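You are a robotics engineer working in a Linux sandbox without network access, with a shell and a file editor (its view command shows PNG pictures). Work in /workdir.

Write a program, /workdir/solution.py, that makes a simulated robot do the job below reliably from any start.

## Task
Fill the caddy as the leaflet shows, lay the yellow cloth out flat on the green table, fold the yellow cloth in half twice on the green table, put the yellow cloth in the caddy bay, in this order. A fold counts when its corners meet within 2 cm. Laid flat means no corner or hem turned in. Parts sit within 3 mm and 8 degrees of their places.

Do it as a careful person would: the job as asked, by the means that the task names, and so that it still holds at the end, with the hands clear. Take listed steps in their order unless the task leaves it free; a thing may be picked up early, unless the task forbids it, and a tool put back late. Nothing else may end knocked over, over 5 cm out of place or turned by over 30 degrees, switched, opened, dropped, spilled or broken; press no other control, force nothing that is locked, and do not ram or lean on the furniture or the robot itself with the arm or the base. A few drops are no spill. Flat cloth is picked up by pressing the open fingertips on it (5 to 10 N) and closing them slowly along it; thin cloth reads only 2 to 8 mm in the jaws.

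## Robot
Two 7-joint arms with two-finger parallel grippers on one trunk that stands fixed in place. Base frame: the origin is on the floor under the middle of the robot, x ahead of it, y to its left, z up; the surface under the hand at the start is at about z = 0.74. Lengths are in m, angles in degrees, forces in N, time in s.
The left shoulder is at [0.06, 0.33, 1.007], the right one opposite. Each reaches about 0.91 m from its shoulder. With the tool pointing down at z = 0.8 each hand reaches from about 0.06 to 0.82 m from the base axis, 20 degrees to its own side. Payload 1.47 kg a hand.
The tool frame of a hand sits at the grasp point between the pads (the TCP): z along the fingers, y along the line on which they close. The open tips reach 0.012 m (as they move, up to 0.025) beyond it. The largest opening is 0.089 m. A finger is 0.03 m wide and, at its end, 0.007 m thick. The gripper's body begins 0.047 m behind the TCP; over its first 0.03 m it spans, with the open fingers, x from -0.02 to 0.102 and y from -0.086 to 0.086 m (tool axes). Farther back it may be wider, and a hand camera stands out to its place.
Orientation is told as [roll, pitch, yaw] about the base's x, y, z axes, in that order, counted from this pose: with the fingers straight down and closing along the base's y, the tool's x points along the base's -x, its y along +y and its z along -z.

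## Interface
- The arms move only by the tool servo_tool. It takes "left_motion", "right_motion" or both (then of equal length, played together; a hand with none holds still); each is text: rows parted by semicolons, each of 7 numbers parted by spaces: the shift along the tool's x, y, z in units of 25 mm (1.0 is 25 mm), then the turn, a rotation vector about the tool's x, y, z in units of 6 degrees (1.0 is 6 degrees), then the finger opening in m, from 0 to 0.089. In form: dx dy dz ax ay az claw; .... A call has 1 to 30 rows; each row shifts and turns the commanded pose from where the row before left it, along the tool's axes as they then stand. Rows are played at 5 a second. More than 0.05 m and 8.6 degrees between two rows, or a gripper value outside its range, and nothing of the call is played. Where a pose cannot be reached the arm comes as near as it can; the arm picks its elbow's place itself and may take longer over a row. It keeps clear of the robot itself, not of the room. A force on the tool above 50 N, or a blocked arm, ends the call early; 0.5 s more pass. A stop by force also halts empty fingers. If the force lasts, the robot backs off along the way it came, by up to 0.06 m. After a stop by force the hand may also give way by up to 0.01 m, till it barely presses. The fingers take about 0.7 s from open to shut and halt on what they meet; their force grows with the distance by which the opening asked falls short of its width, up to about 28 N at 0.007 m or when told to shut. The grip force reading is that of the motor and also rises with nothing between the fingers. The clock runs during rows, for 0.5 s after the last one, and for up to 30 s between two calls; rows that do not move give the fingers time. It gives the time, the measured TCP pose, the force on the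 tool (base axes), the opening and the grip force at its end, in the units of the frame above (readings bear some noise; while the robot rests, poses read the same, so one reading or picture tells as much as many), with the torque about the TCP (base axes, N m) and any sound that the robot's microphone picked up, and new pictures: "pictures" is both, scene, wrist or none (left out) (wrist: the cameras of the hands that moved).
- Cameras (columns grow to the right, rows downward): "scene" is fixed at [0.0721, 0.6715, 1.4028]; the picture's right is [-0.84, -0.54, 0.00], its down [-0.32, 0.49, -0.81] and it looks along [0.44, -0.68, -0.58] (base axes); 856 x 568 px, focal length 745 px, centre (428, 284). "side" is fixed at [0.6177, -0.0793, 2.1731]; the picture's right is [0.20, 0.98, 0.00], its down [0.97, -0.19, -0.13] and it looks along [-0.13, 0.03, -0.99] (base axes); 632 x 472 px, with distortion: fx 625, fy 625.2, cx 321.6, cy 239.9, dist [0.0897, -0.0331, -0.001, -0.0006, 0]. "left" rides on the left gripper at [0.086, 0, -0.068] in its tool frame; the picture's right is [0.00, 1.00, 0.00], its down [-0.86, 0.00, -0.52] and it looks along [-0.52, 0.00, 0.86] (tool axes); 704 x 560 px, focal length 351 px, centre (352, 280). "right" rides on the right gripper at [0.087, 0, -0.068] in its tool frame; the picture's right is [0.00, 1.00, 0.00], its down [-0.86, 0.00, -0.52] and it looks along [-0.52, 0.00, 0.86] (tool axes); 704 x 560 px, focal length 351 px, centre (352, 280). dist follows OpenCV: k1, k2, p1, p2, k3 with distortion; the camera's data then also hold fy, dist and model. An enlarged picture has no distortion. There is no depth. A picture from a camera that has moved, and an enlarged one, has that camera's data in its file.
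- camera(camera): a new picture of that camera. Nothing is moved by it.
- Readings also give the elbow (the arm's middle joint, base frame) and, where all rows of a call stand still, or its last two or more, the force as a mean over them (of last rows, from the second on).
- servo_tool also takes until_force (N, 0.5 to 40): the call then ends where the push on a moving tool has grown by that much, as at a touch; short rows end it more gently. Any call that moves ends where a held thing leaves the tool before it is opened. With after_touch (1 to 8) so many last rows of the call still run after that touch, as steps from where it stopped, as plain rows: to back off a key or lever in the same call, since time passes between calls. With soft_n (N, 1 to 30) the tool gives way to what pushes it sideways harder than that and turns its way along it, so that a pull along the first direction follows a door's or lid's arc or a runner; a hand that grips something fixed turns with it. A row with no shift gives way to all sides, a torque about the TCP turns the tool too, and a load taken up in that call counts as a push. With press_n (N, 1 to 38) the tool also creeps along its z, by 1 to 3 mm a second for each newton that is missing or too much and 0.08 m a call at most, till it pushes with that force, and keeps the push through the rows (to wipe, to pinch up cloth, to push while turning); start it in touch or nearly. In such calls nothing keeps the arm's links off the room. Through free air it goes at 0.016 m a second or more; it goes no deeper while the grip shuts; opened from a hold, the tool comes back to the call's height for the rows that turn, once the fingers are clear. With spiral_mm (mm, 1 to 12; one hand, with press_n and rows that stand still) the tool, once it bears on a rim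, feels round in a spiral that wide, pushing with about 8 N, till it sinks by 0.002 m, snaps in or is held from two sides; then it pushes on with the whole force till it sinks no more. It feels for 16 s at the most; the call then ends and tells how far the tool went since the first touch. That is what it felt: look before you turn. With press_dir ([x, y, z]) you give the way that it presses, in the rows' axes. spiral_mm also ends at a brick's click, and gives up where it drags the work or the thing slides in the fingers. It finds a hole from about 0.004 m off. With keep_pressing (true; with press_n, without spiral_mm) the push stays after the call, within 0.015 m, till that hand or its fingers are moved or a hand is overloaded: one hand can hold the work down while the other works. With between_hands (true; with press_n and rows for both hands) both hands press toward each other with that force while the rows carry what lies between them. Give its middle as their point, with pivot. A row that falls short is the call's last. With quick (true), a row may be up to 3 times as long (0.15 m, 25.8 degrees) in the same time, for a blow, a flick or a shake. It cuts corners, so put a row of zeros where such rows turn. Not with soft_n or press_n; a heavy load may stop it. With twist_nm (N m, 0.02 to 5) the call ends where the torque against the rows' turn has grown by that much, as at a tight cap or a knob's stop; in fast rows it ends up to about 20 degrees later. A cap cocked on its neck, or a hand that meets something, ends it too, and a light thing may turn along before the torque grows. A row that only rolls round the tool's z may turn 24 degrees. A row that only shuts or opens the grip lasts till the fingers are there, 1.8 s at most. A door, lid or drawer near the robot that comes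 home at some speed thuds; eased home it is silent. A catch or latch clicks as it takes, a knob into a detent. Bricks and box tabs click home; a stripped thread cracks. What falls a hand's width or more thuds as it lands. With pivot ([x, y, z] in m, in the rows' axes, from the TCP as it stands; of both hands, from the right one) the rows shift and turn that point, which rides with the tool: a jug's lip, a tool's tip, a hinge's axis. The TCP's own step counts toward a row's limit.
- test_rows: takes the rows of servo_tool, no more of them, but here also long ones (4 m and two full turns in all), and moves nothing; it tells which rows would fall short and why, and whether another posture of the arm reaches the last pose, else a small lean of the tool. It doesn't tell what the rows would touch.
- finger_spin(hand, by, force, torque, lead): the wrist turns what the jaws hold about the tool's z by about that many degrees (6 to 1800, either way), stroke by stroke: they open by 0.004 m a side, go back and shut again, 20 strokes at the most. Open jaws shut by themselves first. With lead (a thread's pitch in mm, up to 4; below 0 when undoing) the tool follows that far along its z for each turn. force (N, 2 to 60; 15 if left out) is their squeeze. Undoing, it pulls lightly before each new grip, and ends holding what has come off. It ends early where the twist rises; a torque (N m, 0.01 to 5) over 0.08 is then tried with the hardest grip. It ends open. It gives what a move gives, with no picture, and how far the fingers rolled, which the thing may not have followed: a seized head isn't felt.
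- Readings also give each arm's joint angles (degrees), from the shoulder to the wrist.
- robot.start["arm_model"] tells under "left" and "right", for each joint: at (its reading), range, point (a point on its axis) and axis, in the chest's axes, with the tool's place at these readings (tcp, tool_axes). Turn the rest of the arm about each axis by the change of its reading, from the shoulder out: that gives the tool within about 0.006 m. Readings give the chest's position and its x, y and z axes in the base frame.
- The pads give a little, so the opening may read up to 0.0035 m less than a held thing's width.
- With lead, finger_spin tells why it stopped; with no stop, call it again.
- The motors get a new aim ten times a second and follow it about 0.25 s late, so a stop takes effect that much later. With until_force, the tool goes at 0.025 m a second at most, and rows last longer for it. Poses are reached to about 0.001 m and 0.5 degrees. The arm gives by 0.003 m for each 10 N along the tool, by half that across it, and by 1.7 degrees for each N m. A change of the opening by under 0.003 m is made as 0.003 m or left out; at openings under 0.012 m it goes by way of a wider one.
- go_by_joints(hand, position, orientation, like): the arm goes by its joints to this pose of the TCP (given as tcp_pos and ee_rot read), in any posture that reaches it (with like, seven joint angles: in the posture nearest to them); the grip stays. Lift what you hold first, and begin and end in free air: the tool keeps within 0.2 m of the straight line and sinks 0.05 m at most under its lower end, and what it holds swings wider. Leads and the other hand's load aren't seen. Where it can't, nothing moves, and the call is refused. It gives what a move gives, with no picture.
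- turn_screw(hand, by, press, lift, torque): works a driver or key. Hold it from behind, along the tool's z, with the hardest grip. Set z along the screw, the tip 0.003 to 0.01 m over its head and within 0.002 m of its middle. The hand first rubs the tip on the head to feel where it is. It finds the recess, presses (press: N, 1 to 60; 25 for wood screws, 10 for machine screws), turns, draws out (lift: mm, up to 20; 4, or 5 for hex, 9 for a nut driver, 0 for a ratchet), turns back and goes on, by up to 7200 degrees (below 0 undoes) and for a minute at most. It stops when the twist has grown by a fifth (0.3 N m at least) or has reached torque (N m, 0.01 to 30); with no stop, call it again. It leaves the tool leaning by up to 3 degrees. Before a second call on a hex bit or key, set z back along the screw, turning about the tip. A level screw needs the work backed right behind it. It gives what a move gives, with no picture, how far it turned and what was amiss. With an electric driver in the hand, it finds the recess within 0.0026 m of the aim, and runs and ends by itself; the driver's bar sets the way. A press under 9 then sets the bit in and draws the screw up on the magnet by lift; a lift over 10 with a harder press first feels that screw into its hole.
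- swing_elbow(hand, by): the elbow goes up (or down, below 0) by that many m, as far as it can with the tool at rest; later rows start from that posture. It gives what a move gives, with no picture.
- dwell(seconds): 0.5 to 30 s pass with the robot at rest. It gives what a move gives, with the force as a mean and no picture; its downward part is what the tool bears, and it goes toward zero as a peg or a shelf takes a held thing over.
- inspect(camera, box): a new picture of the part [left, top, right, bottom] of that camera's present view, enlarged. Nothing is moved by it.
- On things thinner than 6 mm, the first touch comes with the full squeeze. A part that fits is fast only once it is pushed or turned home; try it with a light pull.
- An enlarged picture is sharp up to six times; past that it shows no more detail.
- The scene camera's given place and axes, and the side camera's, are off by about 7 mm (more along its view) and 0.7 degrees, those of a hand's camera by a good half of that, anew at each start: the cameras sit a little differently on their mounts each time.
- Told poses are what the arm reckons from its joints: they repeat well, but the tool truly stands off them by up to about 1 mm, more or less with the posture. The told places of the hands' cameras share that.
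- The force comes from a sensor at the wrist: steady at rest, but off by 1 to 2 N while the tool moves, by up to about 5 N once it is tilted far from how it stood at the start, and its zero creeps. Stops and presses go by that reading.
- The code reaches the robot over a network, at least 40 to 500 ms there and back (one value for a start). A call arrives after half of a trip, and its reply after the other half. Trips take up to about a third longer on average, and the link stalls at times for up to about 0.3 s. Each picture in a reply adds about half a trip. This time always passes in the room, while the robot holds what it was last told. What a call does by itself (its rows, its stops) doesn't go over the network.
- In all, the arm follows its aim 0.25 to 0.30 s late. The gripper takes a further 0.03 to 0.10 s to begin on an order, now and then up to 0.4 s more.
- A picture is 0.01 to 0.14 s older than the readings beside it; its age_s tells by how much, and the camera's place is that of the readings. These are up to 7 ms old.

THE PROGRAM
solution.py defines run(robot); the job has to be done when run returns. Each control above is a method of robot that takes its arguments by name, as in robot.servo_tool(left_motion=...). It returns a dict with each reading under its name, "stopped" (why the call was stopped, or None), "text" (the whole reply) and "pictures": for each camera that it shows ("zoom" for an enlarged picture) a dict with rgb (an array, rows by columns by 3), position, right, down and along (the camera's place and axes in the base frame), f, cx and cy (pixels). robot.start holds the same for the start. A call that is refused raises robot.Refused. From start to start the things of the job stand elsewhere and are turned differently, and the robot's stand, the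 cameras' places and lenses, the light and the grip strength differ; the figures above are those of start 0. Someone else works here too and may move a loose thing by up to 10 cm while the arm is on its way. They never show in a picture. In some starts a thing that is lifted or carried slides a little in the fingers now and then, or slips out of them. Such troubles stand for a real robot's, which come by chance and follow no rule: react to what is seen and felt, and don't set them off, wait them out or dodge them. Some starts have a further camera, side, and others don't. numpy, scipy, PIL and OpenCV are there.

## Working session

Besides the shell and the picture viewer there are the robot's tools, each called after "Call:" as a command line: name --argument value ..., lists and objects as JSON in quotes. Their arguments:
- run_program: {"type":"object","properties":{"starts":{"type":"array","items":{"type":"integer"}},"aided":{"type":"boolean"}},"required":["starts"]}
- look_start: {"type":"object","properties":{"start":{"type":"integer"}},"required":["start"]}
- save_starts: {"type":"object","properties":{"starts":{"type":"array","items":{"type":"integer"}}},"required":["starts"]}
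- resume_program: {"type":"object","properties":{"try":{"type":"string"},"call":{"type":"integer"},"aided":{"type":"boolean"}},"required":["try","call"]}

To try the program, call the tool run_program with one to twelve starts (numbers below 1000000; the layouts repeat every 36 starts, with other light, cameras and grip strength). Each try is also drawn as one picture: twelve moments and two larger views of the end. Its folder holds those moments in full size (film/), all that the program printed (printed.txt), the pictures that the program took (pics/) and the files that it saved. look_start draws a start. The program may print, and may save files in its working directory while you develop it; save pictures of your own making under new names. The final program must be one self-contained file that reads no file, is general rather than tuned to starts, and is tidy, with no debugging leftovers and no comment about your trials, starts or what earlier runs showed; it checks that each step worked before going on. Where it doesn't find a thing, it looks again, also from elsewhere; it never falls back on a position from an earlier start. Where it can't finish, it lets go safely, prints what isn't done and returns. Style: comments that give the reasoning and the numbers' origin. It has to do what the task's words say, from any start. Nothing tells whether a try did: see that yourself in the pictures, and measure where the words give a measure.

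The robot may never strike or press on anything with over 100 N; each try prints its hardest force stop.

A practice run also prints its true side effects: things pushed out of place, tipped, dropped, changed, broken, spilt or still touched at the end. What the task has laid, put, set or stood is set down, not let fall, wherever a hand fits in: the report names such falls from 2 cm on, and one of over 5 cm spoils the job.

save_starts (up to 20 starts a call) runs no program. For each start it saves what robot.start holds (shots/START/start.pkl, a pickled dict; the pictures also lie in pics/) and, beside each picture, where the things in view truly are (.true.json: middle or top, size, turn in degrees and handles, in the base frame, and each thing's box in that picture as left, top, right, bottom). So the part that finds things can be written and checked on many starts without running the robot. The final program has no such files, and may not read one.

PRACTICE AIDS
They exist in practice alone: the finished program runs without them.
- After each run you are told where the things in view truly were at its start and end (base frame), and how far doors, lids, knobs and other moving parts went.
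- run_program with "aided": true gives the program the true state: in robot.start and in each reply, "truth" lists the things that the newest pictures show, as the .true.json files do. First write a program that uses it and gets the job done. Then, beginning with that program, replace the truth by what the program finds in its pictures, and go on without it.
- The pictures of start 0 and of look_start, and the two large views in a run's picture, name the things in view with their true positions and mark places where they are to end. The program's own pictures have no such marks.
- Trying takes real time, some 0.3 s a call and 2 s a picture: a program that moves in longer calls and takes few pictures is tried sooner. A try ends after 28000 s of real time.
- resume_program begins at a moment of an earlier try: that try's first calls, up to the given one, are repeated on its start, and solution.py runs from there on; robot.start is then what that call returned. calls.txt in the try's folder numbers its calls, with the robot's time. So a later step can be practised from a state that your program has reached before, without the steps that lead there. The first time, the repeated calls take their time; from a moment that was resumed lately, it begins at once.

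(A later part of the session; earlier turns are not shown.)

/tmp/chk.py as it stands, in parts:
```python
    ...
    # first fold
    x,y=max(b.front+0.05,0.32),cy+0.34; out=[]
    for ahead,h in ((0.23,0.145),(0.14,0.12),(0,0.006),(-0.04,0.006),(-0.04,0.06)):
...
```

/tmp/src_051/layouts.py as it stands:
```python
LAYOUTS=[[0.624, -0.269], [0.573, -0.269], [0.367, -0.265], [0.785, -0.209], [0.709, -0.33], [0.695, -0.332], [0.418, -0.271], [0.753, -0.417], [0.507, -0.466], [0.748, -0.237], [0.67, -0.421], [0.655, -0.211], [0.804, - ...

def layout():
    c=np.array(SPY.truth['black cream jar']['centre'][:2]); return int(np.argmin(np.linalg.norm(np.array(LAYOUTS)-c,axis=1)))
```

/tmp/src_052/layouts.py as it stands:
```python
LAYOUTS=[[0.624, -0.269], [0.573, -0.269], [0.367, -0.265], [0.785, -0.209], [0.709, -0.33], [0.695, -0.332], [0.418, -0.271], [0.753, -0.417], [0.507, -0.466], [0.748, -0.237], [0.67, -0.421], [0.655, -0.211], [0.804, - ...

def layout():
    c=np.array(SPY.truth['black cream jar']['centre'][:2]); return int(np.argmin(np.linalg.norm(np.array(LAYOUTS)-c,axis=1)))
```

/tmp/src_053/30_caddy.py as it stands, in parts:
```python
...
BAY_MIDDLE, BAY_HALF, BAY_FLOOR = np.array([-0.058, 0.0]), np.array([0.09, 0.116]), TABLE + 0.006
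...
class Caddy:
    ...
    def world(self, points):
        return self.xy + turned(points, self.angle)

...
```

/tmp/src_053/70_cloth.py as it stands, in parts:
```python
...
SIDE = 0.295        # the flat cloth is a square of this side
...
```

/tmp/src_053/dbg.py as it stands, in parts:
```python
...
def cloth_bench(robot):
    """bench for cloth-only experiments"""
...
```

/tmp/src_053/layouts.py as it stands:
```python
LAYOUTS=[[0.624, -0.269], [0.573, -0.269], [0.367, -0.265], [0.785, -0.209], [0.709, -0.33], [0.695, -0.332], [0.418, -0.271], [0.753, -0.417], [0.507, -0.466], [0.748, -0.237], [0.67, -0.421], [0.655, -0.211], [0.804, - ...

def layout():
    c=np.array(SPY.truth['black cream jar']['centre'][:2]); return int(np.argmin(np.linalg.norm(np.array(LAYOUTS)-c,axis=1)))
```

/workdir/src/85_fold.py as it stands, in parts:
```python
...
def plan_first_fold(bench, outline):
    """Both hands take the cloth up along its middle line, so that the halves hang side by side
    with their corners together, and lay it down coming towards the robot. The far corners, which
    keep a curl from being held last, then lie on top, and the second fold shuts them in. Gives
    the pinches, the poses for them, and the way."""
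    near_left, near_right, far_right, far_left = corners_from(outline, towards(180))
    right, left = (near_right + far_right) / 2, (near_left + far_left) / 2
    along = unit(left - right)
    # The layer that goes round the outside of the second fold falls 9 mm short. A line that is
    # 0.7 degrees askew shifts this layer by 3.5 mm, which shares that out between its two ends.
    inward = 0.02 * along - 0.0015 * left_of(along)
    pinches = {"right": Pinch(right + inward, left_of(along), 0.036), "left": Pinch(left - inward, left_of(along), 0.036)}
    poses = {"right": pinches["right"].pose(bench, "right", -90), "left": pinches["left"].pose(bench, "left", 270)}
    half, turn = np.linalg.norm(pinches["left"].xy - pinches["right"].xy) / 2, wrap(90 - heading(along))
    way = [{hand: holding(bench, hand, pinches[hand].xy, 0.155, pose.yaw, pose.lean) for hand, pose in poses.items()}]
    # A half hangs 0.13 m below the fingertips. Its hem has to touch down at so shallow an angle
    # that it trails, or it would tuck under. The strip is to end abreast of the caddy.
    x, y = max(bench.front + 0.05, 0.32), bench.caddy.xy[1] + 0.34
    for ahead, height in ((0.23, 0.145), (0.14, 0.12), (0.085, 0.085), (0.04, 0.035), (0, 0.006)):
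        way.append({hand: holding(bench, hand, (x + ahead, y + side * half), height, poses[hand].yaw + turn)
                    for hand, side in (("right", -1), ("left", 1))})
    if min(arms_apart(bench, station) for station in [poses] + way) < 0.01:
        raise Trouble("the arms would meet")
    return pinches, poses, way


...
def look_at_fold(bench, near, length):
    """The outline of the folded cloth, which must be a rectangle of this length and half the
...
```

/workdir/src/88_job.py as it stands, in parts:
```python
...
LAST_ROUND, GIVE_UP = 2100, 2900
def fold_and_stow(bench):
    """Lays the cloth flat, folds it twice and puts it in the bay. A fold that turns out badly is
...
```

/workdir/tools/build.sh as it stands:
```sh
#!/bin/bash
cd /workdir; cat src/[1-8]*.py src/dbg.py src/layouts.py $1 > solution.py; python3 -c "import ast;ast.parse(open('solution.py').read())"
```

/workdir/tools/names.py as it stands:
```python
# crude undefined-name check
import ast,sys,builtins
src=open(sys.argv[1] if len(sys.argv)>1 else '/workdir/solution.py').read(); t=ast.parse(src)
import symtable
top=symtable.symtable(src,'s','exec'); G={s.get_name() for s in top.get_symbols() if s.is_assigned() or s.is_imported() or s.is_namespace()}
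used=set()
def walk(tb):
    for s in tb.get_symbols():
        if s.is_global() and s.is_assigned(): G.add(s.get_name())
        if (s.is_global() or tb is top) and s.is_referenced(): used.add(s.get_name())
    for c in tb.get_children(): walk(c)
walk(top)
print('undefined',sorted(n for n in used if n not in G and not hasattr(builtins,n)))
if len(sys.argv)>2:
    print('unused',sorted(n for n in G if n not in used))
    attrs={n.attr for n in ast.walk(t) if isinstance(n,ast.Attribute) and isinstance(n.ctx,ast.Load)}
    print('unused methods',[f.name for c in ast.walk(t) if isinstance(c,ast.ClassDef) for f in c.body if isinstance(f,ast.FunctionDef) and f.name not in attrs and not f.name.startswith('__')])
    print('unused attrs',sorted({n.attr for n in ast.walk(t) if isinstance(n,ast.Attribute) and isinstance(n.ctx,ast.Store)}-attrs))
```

```bash
cd /workdir; python3 - <<'E'
p='src/85_fold.py'; s=open(p).read()
s=s.replace('''that it trails, or it would tuck under. The strip is to end abreast of the caddy.
    x, y = max(bench.front + 0.05, 0.32)''','''that it trails, or it would tuck under. The strip is to end abreast of the caddy, and no nearer
    # than x = 0.38 m, where the left elbow is nearly folded.
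    x, y = max(bench.front + 0.05, 0.38)''')
open(p,'w').write(s)
E
sed -i 's/b.front+0.05,0.32/b.front+0.05,0.38/' /tmp/chk.py; python3 /tmp/chk.py | cut -c1-200
cat > exp8.py <<'E'

def run(robot):
    global SPY, LAST_ROUND
    SPY=robot=Spy(robot); SPY.limit=560; LAST_ROUND=0
    try:
        bench=cloth_bench(robot)
        print(fold_and_stow(bench),'DONE %.0f'%SPY.clock)
        look_at_fold(bench,bench.caddy.world(BAY_MIDDLE),SIDE/2)
    except TimeoutError: print('time')
E
grep -n "DONE" runs/051*/printed.txt | cut -c1-250
```

```text
 0 front 0.270 cy -0.06 leaf [ 0.22 -0.02] [] ['12:60/0:102 a83', '0:66/0:125 a68', '0:102/0:158 a68', '0:107/0:165 a68', '0:106/0:164 a68']
 1 front 0.220 cy +0.09 leaf [0.23 0.04] [] ['36:57/0:90 a127', '20:55/0:114 a101', '4:61/0:145 a74', '0:60/0:152 a68', '0:58/0:150 a68']
 2 front 0.320 cy -0.01 leaf [0.21 0.04] [] ['20:62/0:99 a96', '4:57/0:123 a73', '0:89/0:155 a68', '0:95/0:162 a68', '0:94/0:160 a68']
 3 front 0.320 cy +0.04 leaf [0.21 0.05] [] ['28:61/0:96 a111', '12:57/0:119 a86', '0:73/0:151 a68', '0:80/0:157 a68', '0:79/0:156 a68']
 4 front 0.270 cy -0.06 leaf [0.26 0.01] [] ['12:60/0:102 a83', '0:66/0:125 a68', '0:102/0:158 a68', '0:107/0:165 a68', '0:106/0:164 a68']
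 5 front 0.370 cy -0.06 leaf [ 0.24 -0.01] [] ['16:53/0:91 a88', '4:62/0:116 a73', '0:95/0:150 a68', '0:102/0:158 a68', '0:100/0:156 a68']
 6 front 0.320 cy -0.06 leaf [0.21 0.01] [] ['12:60/0:102 a83', '0:66/0:125 a68', '0:102/0:158 a68', '0:107/0:165 a68', '0:106/0:164 a68']
 7 front 0.370 cy -0.06 leaf [ 0.23 -0.04] [] ['16:53/0:91 a88', '4:62/0:116 a73', '0:95/0:150 a68', '0:102/0:158 a68', '0:100/0:156 a68']
 8 front 0.320 cy -0.11 leaf [ 0.26 -0.04] [] ['4:56/0:103 a72', '0:80/0:126 a68', '0:112/0:159 a68', '0:118/0:167 a68', '0:117/0:165 a68']
 9 front 0.370 cy -0.06 leaf [0.26 0.07] [] ['16:53/0:91 a88', '4:62/0:116 a73', '0:95/0:150 a68', '0:102/0:158 a68', '0:100/0:156 a68']
10 front 0.320 cy -0.11 leaf [0.22 0.04] [] ['4:56/0:103 a72', '0:80/0:126 a68', '0:112/0:159 a68', '0:118/0:167 a68', '0:117/0:165 a68']
11 front 0.320 cy -0.01 leaf [0.25 0.01] [] ['20:62/0:99 a96', '4:57/0:123 a73', '0:89/0:155 a68', '0:95/0:162 a68', '0:94/0:160 a68']
12 front 0.320 cy -0.11 leaf [ 0.22 -0.04] [] ['4:56/0:103 a72', '0:80/0:126 a68', '0:112/0:159 a68', '0:118/0:167 a68', '0:117/0:165 a68']
13 front 0.320 cy -0.01 leaf [ 0.23 -0.09] [] ['20:62/0:99 a96', '4:57/0:123 a73', '0:89/0:155 a68', '0:95/0:162 a68', '0:94/0:160 a68']
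14 front 0.320 cy -0.01 leaf [ 0.25 -0.  ] [] ['20:62/0:99 a96', '4:57/0:123 a73', '0:89/0:155 a68', '0:95/0:162 a68', '0:94/0:160 a68']
15 front 0.320 cy -0.01 leaf [0.23 0.  ] [] ['20:62/0:99 a96', '4:57/0:123 a73', '0:89/0:155 a68', '0:95/0:162 a68', '0:94/0:160 a68']
16 front 0.220 cy -0.01 leaf [ 0.24 -0.01] [] ['20:62/0:99 a96', '4:57/0:123 a73', '0:89/0:155 a68', '0:95/0:162 a68', '0:94/0:160 a68']
17 front 0.270 cy -0.06 leaf [ 0.25 -0.09] [] ['12:60/0:102 a83', '0:66/0:125 a68', '0:102/0:158 a68', '0:107/0:165 a68', '0:106/0:164 a68']
18 front 0.370 cy -0.11 leaf [ 0.24 -0.01] [] ['12:60/0:92 a82', '0:69/0:117 a68', '0:106/0:152 a68', '0:112/0:159 a68', '0:111/0:158 a68']
19 front 0.320 cy -0.06 leaf [ 0.24 -0.01] [] ['12:60/0:102 a83', '0:66/0:125 a68', '0:102/0:158 a68', '0:107/0:165 a68', '0:106/0:164 a68']
20 front 0.320 cy -0.16 leaf [0.26 0.05] [] ['0:62/0:103 a68', '0:91/0:126 a68', '0:122/0:159 a68', '0:128/0:167 a68', '0:127/0:165 a68']
21 front 0.270 cy -0.16 leaf [0.21 0.1 ] [] ['0:62/0:103 a68', '0:92/0:126 a68', '0:122/0:160 a68', '0:128/0:167 a68', '0:127/0:165 a68']
22 front 0.420 cy -0.31 leaf [ 0.24 -0.03] [] ['0:56/0:65 a68', '0:92/0:98 a68', '0:128/0:134 a68', '0:136/0:142 a68', '0:135/0:141 a68']
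23 front 0.320 cy +0.04 leaf [0.25 0.07] [] ['28:61/0:96 a111', '12:57/0:119 a86', '0:73/0:151 a68', '0:80/0:157 a68', '0:79/0:156 a68']
24 front 0.320 cy +0.04 leaf [ 0.25 -0.01] [] ['28:61/0:96 a111', '12:57/0:119 a86', '0:73/0:151 a68', '0:80/0:157 a68', '0:79/0:156 a68']
25 front 0.370 cy -0.16 leaf [0.19 0.04] [] ['4:54/0:92 a72', '0:81/0:117 a68', '0:116/0:152 a68', '0:122/0:160 a68', '0:121/0:158 a68']
26 front 0.320 cy -0.01 leaf [ 0.22 -0.08] [] ['20:62/0:99 a96', '4:57/0:123 a73', '0:89/0:155 a68', '0:95/0:162 a68', '0:94/0:160 a68']
27 front 0.270 cy -0.06 leaf [ 0.25 -0.07] [] ['12:60/0:102 a83', '0:66/0:125 a68', '0:102/0:158 a68', '0:107/0:165 a68', '0:106/0:164 a68']
28 front 0.270 cy -0.01 leaf [0.21 0.11] [] ['20:62/0:99 a96', '4:57/0:123 a73', '0:89/0:155 a68', '0:95/0:162 a68', '0:94/0:160 a68']
29 front 0.320 cy -0.21 leaf [0.2  0.08] [] ['0:74/0:102 a68', '0:100/0:125 a68', '0:130/0:158 a68', '0:136/0:166 a68', '0:135/0:164 a68']
30 front 0.270 cy -0.06 leaf [ 0.22 -0.04] [] ['12:60/0:102 a83', '0:66/0:125 a68', '0:102/0:158 a68', '0:107/0:165 a68', '0:106/0:164 a68']
31 front 0.420 cy -0.06 leaf [0.21 0.06] [] ['28:61/0:73 a104', '8:51/0:104 a78', '0:85/0:140 a68', '0:93/0:148 a68', '0:92/0:147 a68']
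32 front 0.420 cy -0.01 leaf [ 0.23 -0.01] [] ['32:52/0:70 a112', '16:54/0:101 a90', '0:70/0:137 a68', '0:79/0:145 a68', '0:78/0:144 a68']
33 front 0.320 cy -0.01 leaf [0.28 0.05] [] ['20:62/0:99 a96', '4:57/0:123 a73', '0:89/0:155 a68', '0:95/0:162 a68', '0:94/0:160 a68']
34 front 0.370 cy -0.01 leaf [ 0.25 -0.08] [] ['24:55/0:88 a101', '8:52/0:114 a79', '0:81/0:147 a68', '0:89/0:155 a68', '0:88/0:153 a68']
35 front 0.220 cy -0.01 leaf [ 0.26 -0.05] [] ['20:62/0:99 a96', '4:57/0:123 a73', '0:89/0:155 a68', '0:95/0:162 a68', '0:94/0:160 a68']
runs/051_start37/printed.txt:1:V1 filled 277 21 45 89 s92 s93 s96 38 71 97 s98 i98 F1 3/8 (6) w2.7 F2 8 (6) M0 t-0.6 w4.9 BAY 12 (9) M7 t-0.9 [] DONE 920
runs/051_start39/printed.txt:1:V1 ! red jar stopped in row 1 (right hand): the held thing left the tool; the commanded pose is now the measured one filled 279 22 42 53 88 s98 i99 F1 4/6 (5) w2.8 F2 15 (4) M10 t-0.4 w5.3 BAY 21 (15) M12 t0.1 ['the spr
runs/051_start43/printed.txt:1:V1 filled 221 21 38 68 89 s97 i98 F1 2/6 (4) w2.8 F2 23 (9) M0 t-0.6 w4.8 BAY 22 (8) M7 t-0.3 [] DONE 669
runs/051_start46/printed.txt:1:V0 filled 220 21 35 56 66 73 99 s100 i98 F1 7/8 (8) w2.8 F2 10 (5) M0 t-1.1 w4.4 BAY 21 (10) M7 t-0.7 [] DONE 739
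runs/051_start48/printed.txt:1:V0 filled 293 27 34 69 94 s99 s99 i98 F1 7/9 (5) w2.9 F2 16 (1) M0 t-0.6 w4.9 BAY 26 (12) M8 t-1.5 [] DONE 838
runs/051_start58/printed.txt:1:V0 ! suede pack stopped in row 4 (right hand): the held thing left the tool; the commanded pose is now the measured one filled 236 21 44 60 98 i100 F1 2/3 (3) w2.4 F2 18 (11) M0 t-0.3 w4.3 BAY 27 (17) M14 t0.0 [] DONE 6
runs/051_start69/printed.txt:1:V1 filled 252 22 38 67 80 s92 s98 87 s96 s95 81 s82 97 s98 i99 F1 2/2 (2) w2.7 F2 20 (6) M0 t-0.4 w4.8 BAY 17 (7) M0 t-0.8 [] DONE 1116
runs/051_start71/printed.txt:1:V1 filled 223 20 54 83 s92 s98 i98 F1 4/8 (7) w2.9 F2 9 (3) M0 t-0.9 w6.1 BAY 18 (15) M6 t-1.1 [] DONE 633
```

```bash
cd /workdir; tools/build.sh exp8.py; python3 tools/names.py solution.py x
```

```text
undefined []
unused ['json', 'keep', 'layout', 'observer', 'run', 'runno']
unused methods []
unused attrs []
```

Call:
run_program --starts '[1,16,35,22,2,5,29,32,14,31,21,0]' --aided true

```text
start 1: the program ran to its end; ended at 561 s after 334 calls; force stops 0; side effects: none; picture: runs/054_start1/film.png
truly, at the start (base frame, m): black cream jar middle [0.573, -0.269, 0.765], turned -172.0 degrees; brown cream jar middle [0.263, -0.174, 0.765], turned 69.0 degrees; red cream jar middle [0.678, -0.154, 0.765], turned 44.0 degrees; round dauber middle [0.604, -0.112, 0.775], turned 142.0 degrees; small cleaner bottle middle [0.417, -0.19, 0.796], turned -79.0 degrees; proofing spray can middle [0.48, -0.108, 0.801], turned 58.0 degrees; suede rubber pack middle [0.312, -0.285, 0.77], turned -115.0 degrees; lace pack middle [0.336, -0.128, 0.776], turned -49.0 degrees; yellow cloth middle [0.51, 0.366, 0.76], its own corners [[0.557, 0.44, 0.741], [0.567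, 0.345, 0.741], [0.588, 0.327, 0.741], [0.411, 0.407, 0.741]], 21% lying open; green table top [0.57, 0.23, 0.74], turned -90.0 degrees; caddy bay top [0.373, 0.09, 0.746], turned -90.0 degrees; wooden caddy middle [0.43, 0.09, 0.758], turned -90.0 degrees; leaflet middle [0.763, 0.126, 0.873], turned -92.0 degrees
truly, at the end (base frame, m): black cream jar middle [0.573, -0.269, 0.765], turned -172.0 degrees; brown cream jar middle [0.263, -0.174, 0.765], turned 69.0 degrees; red cream jar middle [0.678, -0.154, 0.765], turned 44.0 degrees; round dauber middle [0.604, -0.112, 0.775], turned 142.0 degrees; small cleaner bottle middle [0.417, -0.19, 0.796], turned -79.0 degrees; proofing spray can middle [0.48, -0.108, 0.801], turned 58.0 degrees; suede rubber pack middle [0.312, -0.285, 0.77], turned -115.0 degrees; lace pack middle [0.336, -0.128, 0.776], turned -49.0 degrees; yellow cloth middle [0.369, 0.087, 0.75], its own corners [[0.439, 0.016, 0.756], [0.439, 0.026, 0.759], [0.437, 0.012, 0.75], [0.437, 0.014, 0.755]], 27% lying open; green table top [0.57, 0.23, 0.74], turned -90.0 degrees; caddy bay top [0.373, 0.09, 0.746], turned -90.0 degrees; wooden caddy middle [0.43, 0.09, 0.758], turned -90.0 degrees; leaflet middle [0.763, 0.126, 0.873], turned -92.0 degrees
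21 35 41 81 s94 s97 s96 98 s99 i99  392 s: the cloth lies flat
F1 15/22 (15) w2.5 F2 8 (6) M8 t-0.7 w5.9 time

start 16: the program ran to its end; ended at 561 s after 303 calls; force stops 0; side effects: none; picture: runs/054_start16/film.png
truly, at the start (base frame, m): black cream jar middle [0.62, -0.311, 0.765], turned 138.0 degrees; brown cream jar middle [0.313, -0.379, 0.765], turned -138.0 degrees; red cream jar middle [0.526, -0.342, 0.765], turned 27.0 degrees; round dauber middle [0.496, -0.411, 0.775], turned 161.0 degrees; small cleaner bottle middle [0.62, -0.107, 0.796], turned -67.0 degrees; proofing spray can middle [0.348, -0.241, 0.801], turned -41.0 degrees; suede rubber pack middle [0.577, -0.187, 0.77], turned -162.0 degrees; lace pack middle [0.463, -0.207, 0.776], turned -102.0 degrees; yellow cloth middle [0.432, 0.283, 0.761], its own corners [[0.475, 0.357, 0.751], [0.493, 0.262, 0.741], [0.501, 0.239, 0.754], [0.307, 0.302, 0.741]], 22% lying open; green table top [0.57, 0.13, 0.74], turned -90.0 degrees; caddy bay top [0.372, -0.01, 0.746], turned -90.0 degrees; wooden caddy middle [0.43, -0.01, 0.758], turned -90.0 degrees; leaflet middle [0.762, -0.034, 0.873], turned -90.0 degrees
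truly, at the end (base frame, m): black cream jar middle [0.62, -0.311, 0.765], turned 138.0 degrees; brown cream jar middle [0.313, -0.379, 0.765], turned -138.0 degrees; red cream jar middle [0.526, -0.342, 0.765], turned 27.0 degrees; round dauber middle [0.496, -0.411, 0.775], turned 161.0 degrees; small cleaner bottle middle [0.62, -0.107, 0.796], turned -67.0 degrees; proofing spray can middle [0.348, -0.241, 0.801], turned -41.0 degrees; suede rubber pack middle [0.577, -0.187, 0.77], turned -162.0 degrees; lace pack middle [0.463, -0.207, 0.776], turned -102.0 degrees; yellow cloth middle [0.369, -0.002, 0.75], its own corners [[0.439, -0.075, 0.754], [0.439, -0.075, 0.75], [0.439, -0.074, 0.748], [0.438, -0.059, 0.761]], 26% lying open; green table top [0.57, 0.13, 0.74], turned -90.0 degrees; caddy bay top [0.372, -0.01, 0.746], turned -90.0 degrees; wooden caddy middle [0.43, -0.01, 0.758], turned -90.0 degrees; leaflet middle [0.762, -0.034, 0.873], turned -90.0 degrees
22 37 59 85 s90 s97 i99  339 s: the cloth lies flat
F1 5/13 (4) w2.9 F2 15 (13) M10 t-0.2 w4.9 BAY 20 (15) M12 t0.0 [] DONE 556
time

start 35: the program ran to its end; ended at 484 s after 301 calls; force stops 0; side effects: none; picture: runs/054_start35/film.png
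truly, at the start (base frame, m): black cream jar middle [0.671, -0.326, 0.765], turned -100.0 degrees; brown cream jar middle [0.341, -0.381, 0.765], turned 180.0 degrees; red cream jar middle [0.564, -0.375, 0.765], turned 120.0 degrees; round dauber middle [0.284, -0.235, 0.775], turned -167.0 degrees; small cleaner bottle middle [0.528, -0.194, 0.796], turned 161.0 degrees; proofing spray can middle [0.479, -0.277, 0.801], turned 79.0 degrees; suede rubber pack middle [0.332, -0.303, 0.77], turned -46.0 degrees; lace pack middle [0.369, -0.191, 0.776], turned -135.0 degrees; yellow cloth middle [0.428, 0.387, 0.762], its own corners [[0.504, 0.431, 0.743], [0.465, 0.35, 0.741], [0.485, 0.332, 0.756], [0.346, 0.49, 0.744]], 20% lying open; green table top [0.57, 0.13, 0.74], turned -90.0 degrees; caddy bay top [0.372, -0.01, 0.746], turned -90.0 degrees; wooden caddy middle [0.43, -0.01, 0.758], turned -90.0 degrees
truly, at the end (base frame, m): black cream jar middle [0.671, -0.326, 0.765], turned -100.0 degrees; brown cream jar middle [0.341, -0.381, 0.765], turned 180.0 degrees; red cream jar middle [0.564, -0.375, 0.765], turned 120.0 degrees; round dauber middle [0.284, -0.235, 0.775], turned -167.0 degrees; small cleaner bottle middle [0.528, -0.194, 0.796], turned 161.0 degrees; proofing spray can middle [0.479, -0.277, 0.801], turned 79.0 degrees; suede rubber pack middle [0.332, -0.303, 0.77], turned -46.0 degrees; lace pack middle [0.369, -0.191, 0.776], turned -135.0 degrees; yellow cloth middle [0.369, -0.007, 0.75], its own corners [[0.437, -0.083, 0.75], [0.441, -0.068, 0.755], [0.437, -0.083, 0.747], [0.437, -0.08, 0.749]], 27% lying open; green table top [0.57, 0.13, 0.74], turned -90.0 degrees; caddy bay top [0.372, -0.01, 0.746], turned -90.0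 degrees; wooden caddy middle [0.43, -0.01, 0.758], turned -90.0 degrees; leaflet middle [0.795, -0.062, 0.873], turned -90.0 degrees
20 41 79 s91 s95 s97 i99  296 s: the cloth lies flat
F1 5/9 (5) w2.7 F2 12 (12) M10 t-0.3 w4.8 BAY 17 (16) M12 t0.0 [] DONE 477
BAY 17 (16)

start 22: the program ran to its end; ended at 478 s after 256 calls; force stops 0; side effects: none; picture: runs/054_start22/film.png
truly, at the start (base frame, m): black cream jar middle [0.585, -0.49, 0.765], turned -153.0 degrees; brown cream jar middle [0.725, -0.497, 0.765], turned 105.0 degrees; red cream jar middle [0.623, -0.572, 0.765], turned -126.0 degrees; round dauber middle [0.512, -0.527, 0.775], turned -57.0 degrees; small cleaner bottle middle [0.662, -0.658, 0.796], turned -3.0 degrees; proofing spray can middle [0.822, -0.448, 0.801], turned -92.0 degrees; suede rubber pack middle [0.603, -0.695, 0.77], turned -98.0 degrees; lace pack middle [0.547, -0.618, 0.776], turned 26.0 degrees; yellow cloth middle [0.606, 0.038, 0.762], its own corners [[0.681, 0.099, 0.759], [0.646, -0.002, 0.741], [0.658, -0.017, 0.748], [0.503, 0.117, 0.741]], 21% lying open; green table top [0.77, -0.17, 0.74], turned -90.0 degrees; caddy bay top [0.572, -0.31, 0.746], turned -90.0 degrees; wooden caddy middle [0.63, -0.31, 0.758], turned -90.0 degrees
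truly, at the end (base frame, m): black cream jar middle [0.585, -0.49, 0.765], turned -153.0 degrees; brown cream jar middle [0.725, -0.497, 0.765], turned 105.0 degrees; red cream jar middle [0.623, -0.572, 0.765], turned -126.0 degrees; round dauber middle [0.512, -0.527, 0.775], turned -57.0 degrees; small cleaner bottle middle [0.662, -0.658, 0.796], turned -3.0 degrees; proofing spray can middle [0.822, -0.448, 0.801], turned -92.0 degrees; suede rubber pack middle [0.603, -0.695, 0.77], turned -98.0 degrees; lace pack middle [0.547, -0.618, 0.776], turned 26.0 degrees; yellow cloth middle [0.574, -0.285, 0.75], its own corners [[0.635, -0.356, 0.754], [0.635, -0.36, 0.751], [0.64, -0.362, 0.75], [0.638, -0.363, 0.747]], 27% lying open; green table top [0.77, -0.17, 0.74], turned -90.0 degrees; caddy bay top [0.572, -0.31, 0.746], turned -90.0 degrees; wooden caddy middle [0.63, -0.31, 0.758], turned -90.0 degrees; leaflet middle [0.972, -0.332, 0.873], turned -86.0 degrees
21 44 70 96 s98 i98  240 s: the cloth lies flat
F1 11/24 (11) w2.8 F2 7 (7) M0 t-0.6 w6.4 BAY 11 (9) M6 t-1.0 [] DONE 470
BAY 10 (8)

start 2: the program ran to its end; ended at 561 s after 297 calls; force stops 0; side effects: none; picture: runs/054_start2/film.png
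truly, at the start (base frame, m): black cream jar middle [0.367, -0.265, 0.765], turned 18.0 degrees; brown cream jar middle [0.514, -0.305, 0.765], turned 97.0 degrees; red cream jar middle [0.658, -0.263, 0.765], turned 54.0 degrees; round dauber middle [0.448, -0.36, 0.775], turned -120.0 degrees; small cleaner bottle middle [0.388, -0.186, 0.796], turned -15.0 degrees; proofing spray can middle [0.64, -0.188, 0.801], turned 159.0 degrees; suede rubber pack middle [0.633, -0.384, 0.77], turned -20.0 degrees; lace pack middle [0.519, -0.23, 0.776], turned 81.0 degrees; yellow cloth middle [0.561, 0.349, 0.76], its own corners [[0.613, 0.41, 0.759], [0.606, 0.337, 0.743], [0.629, 0.33, 0.774], [0.449, 0.409, 0.741]], 23% lying open; green table top [0.67, 0.13, 0.74], turned -90.0 degrees; caddy bay top [0.472, -0.01, 0.746], turned -90.0 degrees; wooden caddy middle [0.53, -0.01, 0.758], turned -90.0 degrees
truly, at the end (base frame, m): black cream jar middle [0.367, -0.265, 0.765], turned 18.0 degrees; brown cream jar middle [0.514, -0.305, 0.765], turned 97.0 degrees; red cream jar middle [0.658, -0.263, 0.765], turned 54.0 degrees; round dauber middle [0.448, -0.36, 0.775], turned -120.0 degrees; small cleaner bottle middle [0.388, -0.186, 0.796], turned -15.0 degrees; proofing spray can middle [0.64, -0.188, 0.801], turned 159.0 degrees; suede rubber pack middle [0.633, -0.384, 0.77], turned -20.0 degrees; lace pack middle [0.519, -0.23, 0.776], turned 81.0 degrees; yellow cloth middle [0.462, -0.001, 0.75], its own corners [[0.532, -0.067, 0.759], [0.529, -0.074, 0.748], [0.528, -0.075, 0.756], [0.533, -0.071, 0.758]], 27% lying open; green table top [0.67, 0.13, 0.74], turned -90.0 degrees; caddy bay top [0.472, -0.01, 0.746], turned -90.0 degrees; wooden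 caddy middle [0.53, -0.01, 0.758], turned -90.0 degrees; leaflet middle [0.842, 0.016, 0.873], turned -92.0 degrees
23 33 72 81 s86 95 s99 i98  356 s: the cloth lies flat
F1 6/13 (7) w2.9 F2 14 (11) M0 t-0.7 w6.4 BAY 13 (8) time

start 5: the program ran to its end; ended at 560 s after 292 calls; force stops 0; side effects: shine cloth is still touched; picture: runs/054_start5/film.png
truly, at the start (base frame, m): black cream jar middle [0.695, -0.332, 0.765], turned 79.0 degrees; brown cream jar middle [0.456, -0.431, 0.765], turned -20.0 degrees; red cream jar middle [0.603, -0.27, 0.765], turned 91.0 degrees; round dauber middle [0.542, -0.231, 0.775], turned -157.0 degrees; small cleaner bottle middle [0.643, -0.436, 0.796], turned 141.0 degrees; proofing spray can middle [0.514, -0.35, 0.801], turned 164.0 degrees; suede rubber pack middle [0.742, -0.225, 0.77], turned -158.0 degrees; lace pack middle [0.552, -0.413, 0.776], turned 95.0 degrees; yellow cloth middle [0.675, 0.236, 0.763], its own corners [[0.73, 0.307, 0.746], [0.732, 0.189, 0.741], [0.727, 0.159, 0.741], [0.584, 0.315, 0.749]], 22% lying open; green table top [0.72, 0.08, 0.74], turned -90.0 degrees; caddy bay top [0.522, -0.06, 0.746], turned -90.0 degrees; wooden caddy middle [0.58, -0.06, 0.758], turned -90.0 degrees
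truly, at the end (base frame, m): black cream jar middle [0.695, -0.332, 0.765], turned 79.0 degrees; brown cream jar middle [0.456, -0.431, 0.765], turned -20.0 degrees; red cream jar middle [0.603, -0.27, 0.765], turned 91.0 degrees; round dauber middle [0.542, -0.231, 0.775], turned -157.0 degrees; small cleaner bottle middle [0.643, -0.436, 0.796], turned 141.0 degrees; proofing spray can middle [0.514, -0.35, 0.801], turned 164.0 degrees; suede rubber pack middle [0.742, -0.225, 0.77], turned -158.0 degrees; lace pack middle [0.552, -0.413, 0.776], turned 95.0 degrees; yellow cloth middle [0.588, 0.261, 0.746], its own corners [[0.691, 0.378, 0.763], [0.682, 0.131, 0.747], [0.482, 0.105, 0.741], [0.461, 0.377, 0.758]], 73% lying open; green table top [0.72, 0.08, 0.74], turned -90.0 degrees; caddy bay top [0.522, -0.06, 0.746], turned -90.0 degrees; wooden caddy middle [0.58, -0.06, 0.758], turned -90.0 degrees
22 47 90 s93 s94 80 s84 91 s98 78 s78 time

start 29: the program ran to its end; ended at 518 s after 293 calls; force stops 0; side effects: none; picture: runs/054_start29/film.png
truly, at the start (base frame, m): black cream jar middle [0.779, -0.397, 0.765], turned 149.0 degrees; brown cream jar middle [0.521, -0.452, 0.765], turned -72.0 degrees; red cream jar middle [0.554, -0.534, 0.765], turned 7.0 degrees; round dauber middle [0.598, -0.386, 0.775], turned 52.0 degrees; small cleaner bottle middle [0.576, -0.606, 0.796], turned 82.0 degrees; proofing spray can middle [0.756, -0.494, 0.801], turned -158.0 degrees; suede rubber pack middle [0.425, -0.405, 0.77], turned 76.0 degrees; lace pack middle [0.358, -0.479, 0.776], turned 53.0 degrees; yellow cloth middle [0.538, 0.152, 0.761], its own corners [[0.639, 0.181, 0.761], [0.58, 0.102, 0.743],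 [0.574, 0.086, 0.741], [0.479, 0.257, 0.741]], 23% lying open; green table top [0.67, -0.07, 0.74], turned -90.0 degrees; caddy bay top [0.472, -0.21, 0.746], turned -90.0 degrees; wooden caddy middle [0.53, -0.21, 0.758], turned -90.0 degrees; leaflet middle [0.819, -0.128, 0.873], turned -89.0 degrees
truly, at the end (base frame, m): black cream jar middle [0.779, -0.397, 0.765], turned 149.0 degrees; brown cream jar middle [0.521, -0.452, 0.765], turned -72.0 degrees; red cream jar middle [0.554, -0.534, 0.765], turned 7.0 degrees; round dauber middle [0.598, -0.386, 0.775], turned 52.0 degrees; small cleaner bottle middle [0.576, -0.606, 0.796], turned 82.0 degrees; proofing spray can middle [0.756, -0.494, 0.801], turned -158.0 degrees; suede rubber pack middle [0.425, -0.405, 0.77], turned 76.0 degrees; lace pack middle [0.358, -0.479, 0.776], turned 53.0 degrees; yellow cloth middle [0.468, -0.216, 0.75], its own corners [[0.535, -0.287, 0.747], [0.533, -0.283, 0.755], [0.535, -0.289, 0.752], [0.54, -0.285, 0.751]], 27% lying open; green table top [0.67, -0.07, 0.74], turned -90.0 degrees; caddy bay top [0.472, -0.21, 0.746], turned -90.0 degrees; wooden caddy middle [0.53, -0.21, 0.758], turned -90.0 degrees; leaflet middle [0.819, -0.128, 0.873], turned -89.0 degrees
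23 41 57 91 s94 s97 s97 i99  316 s: the cloth lies flat
F1 10/14 (5) w2.7 F2 20 (9) M0 t-0.6 w4.7 BAY 10 (4) M7 t-1.0 [] DONE 511
BAY 9 (4)

start 32: the program ran to its end; ended at 383 s after 219 calls; force stops 0; side effects: none; picture: runs/054_start32/film.png
truly, at the start (base frame, m): black cream jar middle [0.839, -0.334, 0.765], turned 25.0 degrees; brown cream jar middle [0.637, -0.324, 0.765], turned -114.0 degrees; red cream jar middle [0.483, -0.365, 0.765], turned 21.0 degrees; round dauber middle [0.665, -0.235, 0.775], turned 143.0 degrees; small cleaner bottle middle [0.58, -0.211, 0.796], turned 49.0 degrees; proofing spray can middle [0.748, -0.24, 0.801], turned -146.0 degrees; suede rubber pack middle [0.672, -0.407, 0.77], turned -102.0 degrees; lace pack middle [0.5, -0.267, 0.776], turned -67.0 degrees; yellow cloth middle [0.625, 0.32, 0.759], its own corners [[0.703, 0.343, 0.759], [0.649, 0.287, 0.741], [0.668, 0.262, 0.741], [0.555, 0.417, 0.741]], 21% lying open; green table top [0.77, 0.13, 0.74], turned -90.0 degrees; caddy bay top [0.572, -0.01, 0.746], turned -90.0 degrees; wooden caddy middle [0.63, -0.01, 0.758], turned -90.0 degrees
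truly, at the end (base frame, m): black cream jar middle [0.839, -0.334, 0.765], turned 25.0 degrees; brown cream jar middle [0.637, -0.324, 0.765], turned -114.0 degrees; red cream jar middle [0.483, -0.365, 0.765], turned 21.0 degrees; round dauber middle [0.665, -0.235, 0.775], turned 143.0 degrees; small cleaner bottle middle [0.58, -0.211, 0.796], turned 49.0 degrees; proofing spray can middle [0.748, -0.24, 0.801], turned -146.0 degrees; suede rubber pack middle [0.672, -0.407, 0.77], turned -102.0 degrees; lace pack middle [0.5, -0.267, 0.776], turned -67.0 degrees; yellow cloth middle [0.565, -0.021, 0.75], its own corners [[0.637, -0.093, 0.755], [0.639, -0.078, 0.756], [0.636, -0.092, 0.747], [0.638, -0.089, 0.748]], 27% lying open; green table top [0.77, 0.13, 0.74], turned -90.0 degrees; caddy bay top [0.572, -0.026, 0.746], turned -85.0 degrees; wooden caddy middle [0.629, -0.021, 0.758], turned -85.0 degrees; leaflet middle [0.95, -0.04, 0.873], turned -91.0 degrees
21 48 99 i99  162 s: the cloth lies flat
F1 4/8 (7) w2.7 F2 15 (14) M10 t-0.8 w4.8 BAY 17 (14) M14 t-0.4 ["the cloth's corners have come apart in the bay"] DONE 375
BAY 17 (14)

start 14: the program ran to its end; ended at 562 s after 317 calls; force stops 0; side effects: shine cloth is still touched; picture: runs/054_start14/film.png
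truly, at the start (base frame, m): black cream jar middle [0.661, -0.271, 0.765], turned -38.0 degrees; brown cream jar middle [0.631, -0.355, 0.765], turned -106.0 degrees; red cream jar middle [0.378, -0.352, 0.765], turned 23.0 degrees; round dauber middle [0.471, -0.246, 0.775], turned -168.0 degrees; small cleaner bottle middle [0.373, -0.243, 0.796], turned -170.0 degrees; proofing spray can middle [0.726, -0.138, 0.801], turned -99.0 degrees; suede rubber pack middle [0.566, -0.211, 0.77], turned 170.0 degrees; lace pack middle [0.468, -0.309, 0.776], turned -11.0 degrees; yellow cloth middle [0.538, 0.337, 0.759], its own corners [[0.616, 0.367, 0.744], [0.564, 0.304, 0.741], [0.577, 0.262, 0.744], [0.477, 0.453, 0.741]], 21% lying open; green table top [0.67, 0.13, 0.74], turned -90.0 degrees; caddy bay top [0.472, -0.01, 0.746], turned -90.0 degrees; wooden caddy middle [0.53, -0.01, 0.758], turned -90.0 degrees
truly, at the end (base frame, m): black cream jar middle [0.661, -0.271, 0.765], turned -38.0 degrees; brown cream jar middle [0.631, -0.355, 0.765], turned -106.0 degrees; red cream jar middle [0.378, -0.352, 0.765], turned 23.0 degrees; round dauber middle [0.471, -0.246, 0.775], turned -168.0 degrees; small cleaner bottle middle [0.373, -0.243, 0.796], turned -170.0 degrees; proofing spray can middle [0.726, -0.138, 0.801], turned -99.0 degrees; suede rubber pack middle [0.566, -0.211, 0.77], turned 170.0 degrees; lace pack middle [0.468, -0.309, 0.776], turned -11.0 degrees; yellow cloth middle [0.631, 0.348, 0.743], its own corners [[0.452, 0.244, 0.741], [0.536, 0.508, 0.759], [0.801, 0.455, 0.744], [0.732, 0.174, 0.741]], 93% lying open; green table top [0.67, 0.13, 0.74], turned -90.0 degrees; caddy bay top [0.472, -0.01, 0.746], turned -90.0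 degrees; wooden caddy middle [0.53, -0.01, 0.758], turned -90.0 degrees
21 43 51 48 50 44 45 55 61 79 s83 s95 time

start 31: the program ran to its end; ended at 566 s after 322 calls; force stops 0; side effects: shine cloth is still touched; picture: runs/054_start31/film.png
truly, at the start (base frame, m): black cream jar middle [0.489, -0.364, 0.765], turned 157.0 degrees; brown cream jar middle [0.685, -0.467, 0.765], turned 156.0 degrees; red cream jar middle [0.732, -0.383, 0.765], turned 140.0 degrees; round dauber middle [0.459, -0.245, 0.775], turned -96.0 degrees; small cleaner bottle middle [0.721, -0.265, 0.796], turned -28.0 degrees; proofing spray can middle [0.621, -0.278, 0.801], turned 85.0 degrees; suede rubber pack middle [0.476, -0.304, 0.77], turned 164.0 degrees; lace pack middle [0.911, -0.292, 0.776], turned 176.0 degrees; yellow cloth middle [0.697, 0.337, 0.76], its own corners [[0.737, 0.412, 0.742], [0.731, 0.325, 0.741], [0.757, 0.302, 0.745], [0.569, 0.365, 0.741]], 20% lying open; green table top [0.77, 0.08, 0.74], turned -90.0 degrees; caddy bay top [0.572, -0.06, 0.746], turned -90.0 degrees; wooden caddy middle [0.63, -0.06, 0.758], turned -90.0 degrees
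truly, at the end (base frame, m): black cream jar middle [0.489, -0.364, 0.765], turned 157.0 degrees; brown cream jar middle [0.685, -0.467, 0.765], turned 156.0 degrees; red cream jar middle [0.732, -0.383, 0.765], turned 140.0 degrees; round dauber middle [0.459, -0.245, 0.775], turned -96.0 degrees; small cleaner bottle middle [0.721, -0.265, 0.796], turned -28.0 degrees; proofing spray can middle [0.621, -0.278, 0.801], turned 85.0 degrees; suede rubber pack middle [0.476, -0.304, 0.77], turned 164.0 degrees; lace pack middle [0.911, -0.292, 0.776], turned 176.0 degrees; yellow cloth middle [0.549, 0.543, 0.742], its own corners [[0.696, 0.609, 0.767], [0.403, 0.615, 0.738], [0.4, 0.611, 0.737], [0.681, 0.582, 0.741]], 53% lying open; green table top [0.77, 0.08, 0.74], turned -90.0 degrees; caddy bay top [0.572, -0.063, 0.746], turned -89.0 degrees
20 38 60 96 s98 i93 91 s97 s95 99 s99 i100  511 s: the cloth lies flat
F1 5/39 (28) time

start 21: the program ran to its end; ended at 523 s after 306 calls; force stops 0; side effects: none; picture: runs/054_start21/film.png
truly, at the start (base frame, m): black cream jar middle [0.358, -0.338, 0.765], turned -125.0 degrees; brown cream jar middle [0.554, -0.384, 0.765], turned -12.0 degrees; red cream jar middle [0.296, -0.463, 0.765], turned -158.0 degrees; round dauber middle [0.753, -0.36, 0.775], turned -110.0 degrees; small cleaner bottle middle [0.613, -0.528, 0.796], turned -141.0 degrees; proofing spray can middle [0.368, -0.494, 0.801], turned 60.0 degrees; suede rubber pack middle [0.566, -0.459, 0.77], turned 71.0 degrees; lace pack middle [0.652, -0.326, 0.776], turned 139.0 degrees; yellow cloth middle [0.539, 0.158, 0.762], its own corners [[0.617, 0.197, 0.756], [0.583, 0.12, 0.742], [0.593, 0.088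, 0.741], [0.436, 0.241, 0.751]], 21% lying open; green table top [0.62, -0.02, 0.74], turned -90.0 degrees; caddy bay top [0.422, -0.16, 0.746], turned -90.0 degrees; wooden caddy middle [0.48, -0.16, 0.758], turned -90.0 degrees; leaflet middle [0.785, -0.07, 0.873], turned -95.0 degrees
truly, at the end (base frame, m): black cream jar middle [0.358, -0.338, 0.765], turned -125.0 degrees; brown cream jar middle [0.554, -0.384, 0.765], turned -12.0 degrees; red cream jar middle [0.296, -0.463, 0.765], turned -158.0 degrees; round dauber middle [0.753, -0.36, 0.775], turned -110.0 degrees; small cleaner bottle middle [0.613, -0.528, 0.796], turned -141.0 degrees; proofing spray can middle [0.368, -0.494, 0.801], turned 60.0 degrees; suede rubber pack middle [0.566, -0.459, 0.77], turned 71.0 degrees; lace pack middle [0.652, -0.326, 0.776], turned 139.0 degrees; yellow cloth middle [0.421, -0.162, 0.75], its own corners [[0.489, -0.236, 0.751], [0.49, -0.225, 0.753], [0.488, -0.237, 0.747], [0.488, -0.237, 0.749]], 26% lying open; green table top [0.62, -0.02, 0.74], turned -90.0 degrees; caddy bay top [0.422, -0.16, 0.746], turned -90.0 degrees; wooden caddy middle [0.48, -0.16, 0.758], turned -90.0 degrees; leaflet middle [0.785, -0.07, 0.873], turned -95.0 degrees
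21 42 53 98 s98 s98 99 s100 i99  322 s: the cloth lies flat
F1 5/6 (4) w2.8 F2 7 (6) M8 t-0.6 w4.8 BAY 13 (12) M9 t-0.8 [] DONE 515
BAY 14 (12)

start 0: the program ran to its end; ended at 561 s after 306 calls; force stops 0; side effects: none; picture: runs/054_start0/film.png
truly, at the start (base frame, m): black cream jar middle [0.624, -0.269, 0.765], turned 148.0 degrees; brown cream jar middle [0.366, -0.242, 0.765], turned 126.0 degrees; red cream jar middle [0.53, -0.237, 0.765], turned -140.0 degrees; round dauber middle [0.543, -0.324, 0.775], turned -176.0 degrees; small cleaner bottle middle [0.306, -0.398, 0.796], turned -63.0 degrees; proofing spray can middle [0.452, -0.28, 0.801], turned -170.0 degrees; suede rubber pack middle [0.471, -0.421, 0.77], turned 37.0 degrees; lace pack middle [0.381, -0.323, 0.776], turned -64.0 degrees; yellow cloth middle [0.435, 0.275, 0.761], its own corners [[0.502, 0.338, 0.75], [0.496, 0.23, 0.741], [0.489, 0.199, 0.741], [0.344, 0.357, 0.741]], 23% lying open; green table top [0.62, 0.08, 0.74], turned -90.0 degrees; caddy bay top [0.422, -0.06, 0.746], turned -90.0 degrees; wooden caddy middle [0.48, -0.06, 0.758], turned -90.0 degrees
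truly, at the end (base frame, m): black cream jar middle [0.624, -0.269, 0.765], turned 148.0 degrees; brown cream jar middle [0.366, -0.242, 0.765], turned 126.0 degrees; red cream jar middle [0.53, -0.237, 0.765], turned -140.0 degrees; round dauber middle [0.543, -0.324, 0.775], turned -176.0 degrees; small cleaner bottle middle [0.306, -0.398, 0.796], turned -63.0 degrees; proofing spray can middle [0.452, -0.28, 0.801], turned -170.0 degrees; suede rubber pack middle [0.471, -0.421, 0.77], turned 37.0 degrees; lace pack middle [0.381, -0.323, 0.776], turned -64.0 degrees; yellow cloth middle [0.482, 0.582, 0.745], its own corners [[0.549, 0.653, 0.744], [0.558, 0.65, 0.747], [0.556, 0.65, 0.749], [0.547, 0.651, 0.741]], 27% lying open; green table top [0.62, 0.08, 0.74], turned -90.0 degrees; caddy bay top [0.422, -0.06, 0.746], turned -90.0 degrees
23 50 66 95 s97 s95 90 s99 s99 i99  450 s: the cloth lies flat
F1 2/17 (3) w2.7 F2 15 (11) M0 t-0.5 time
```

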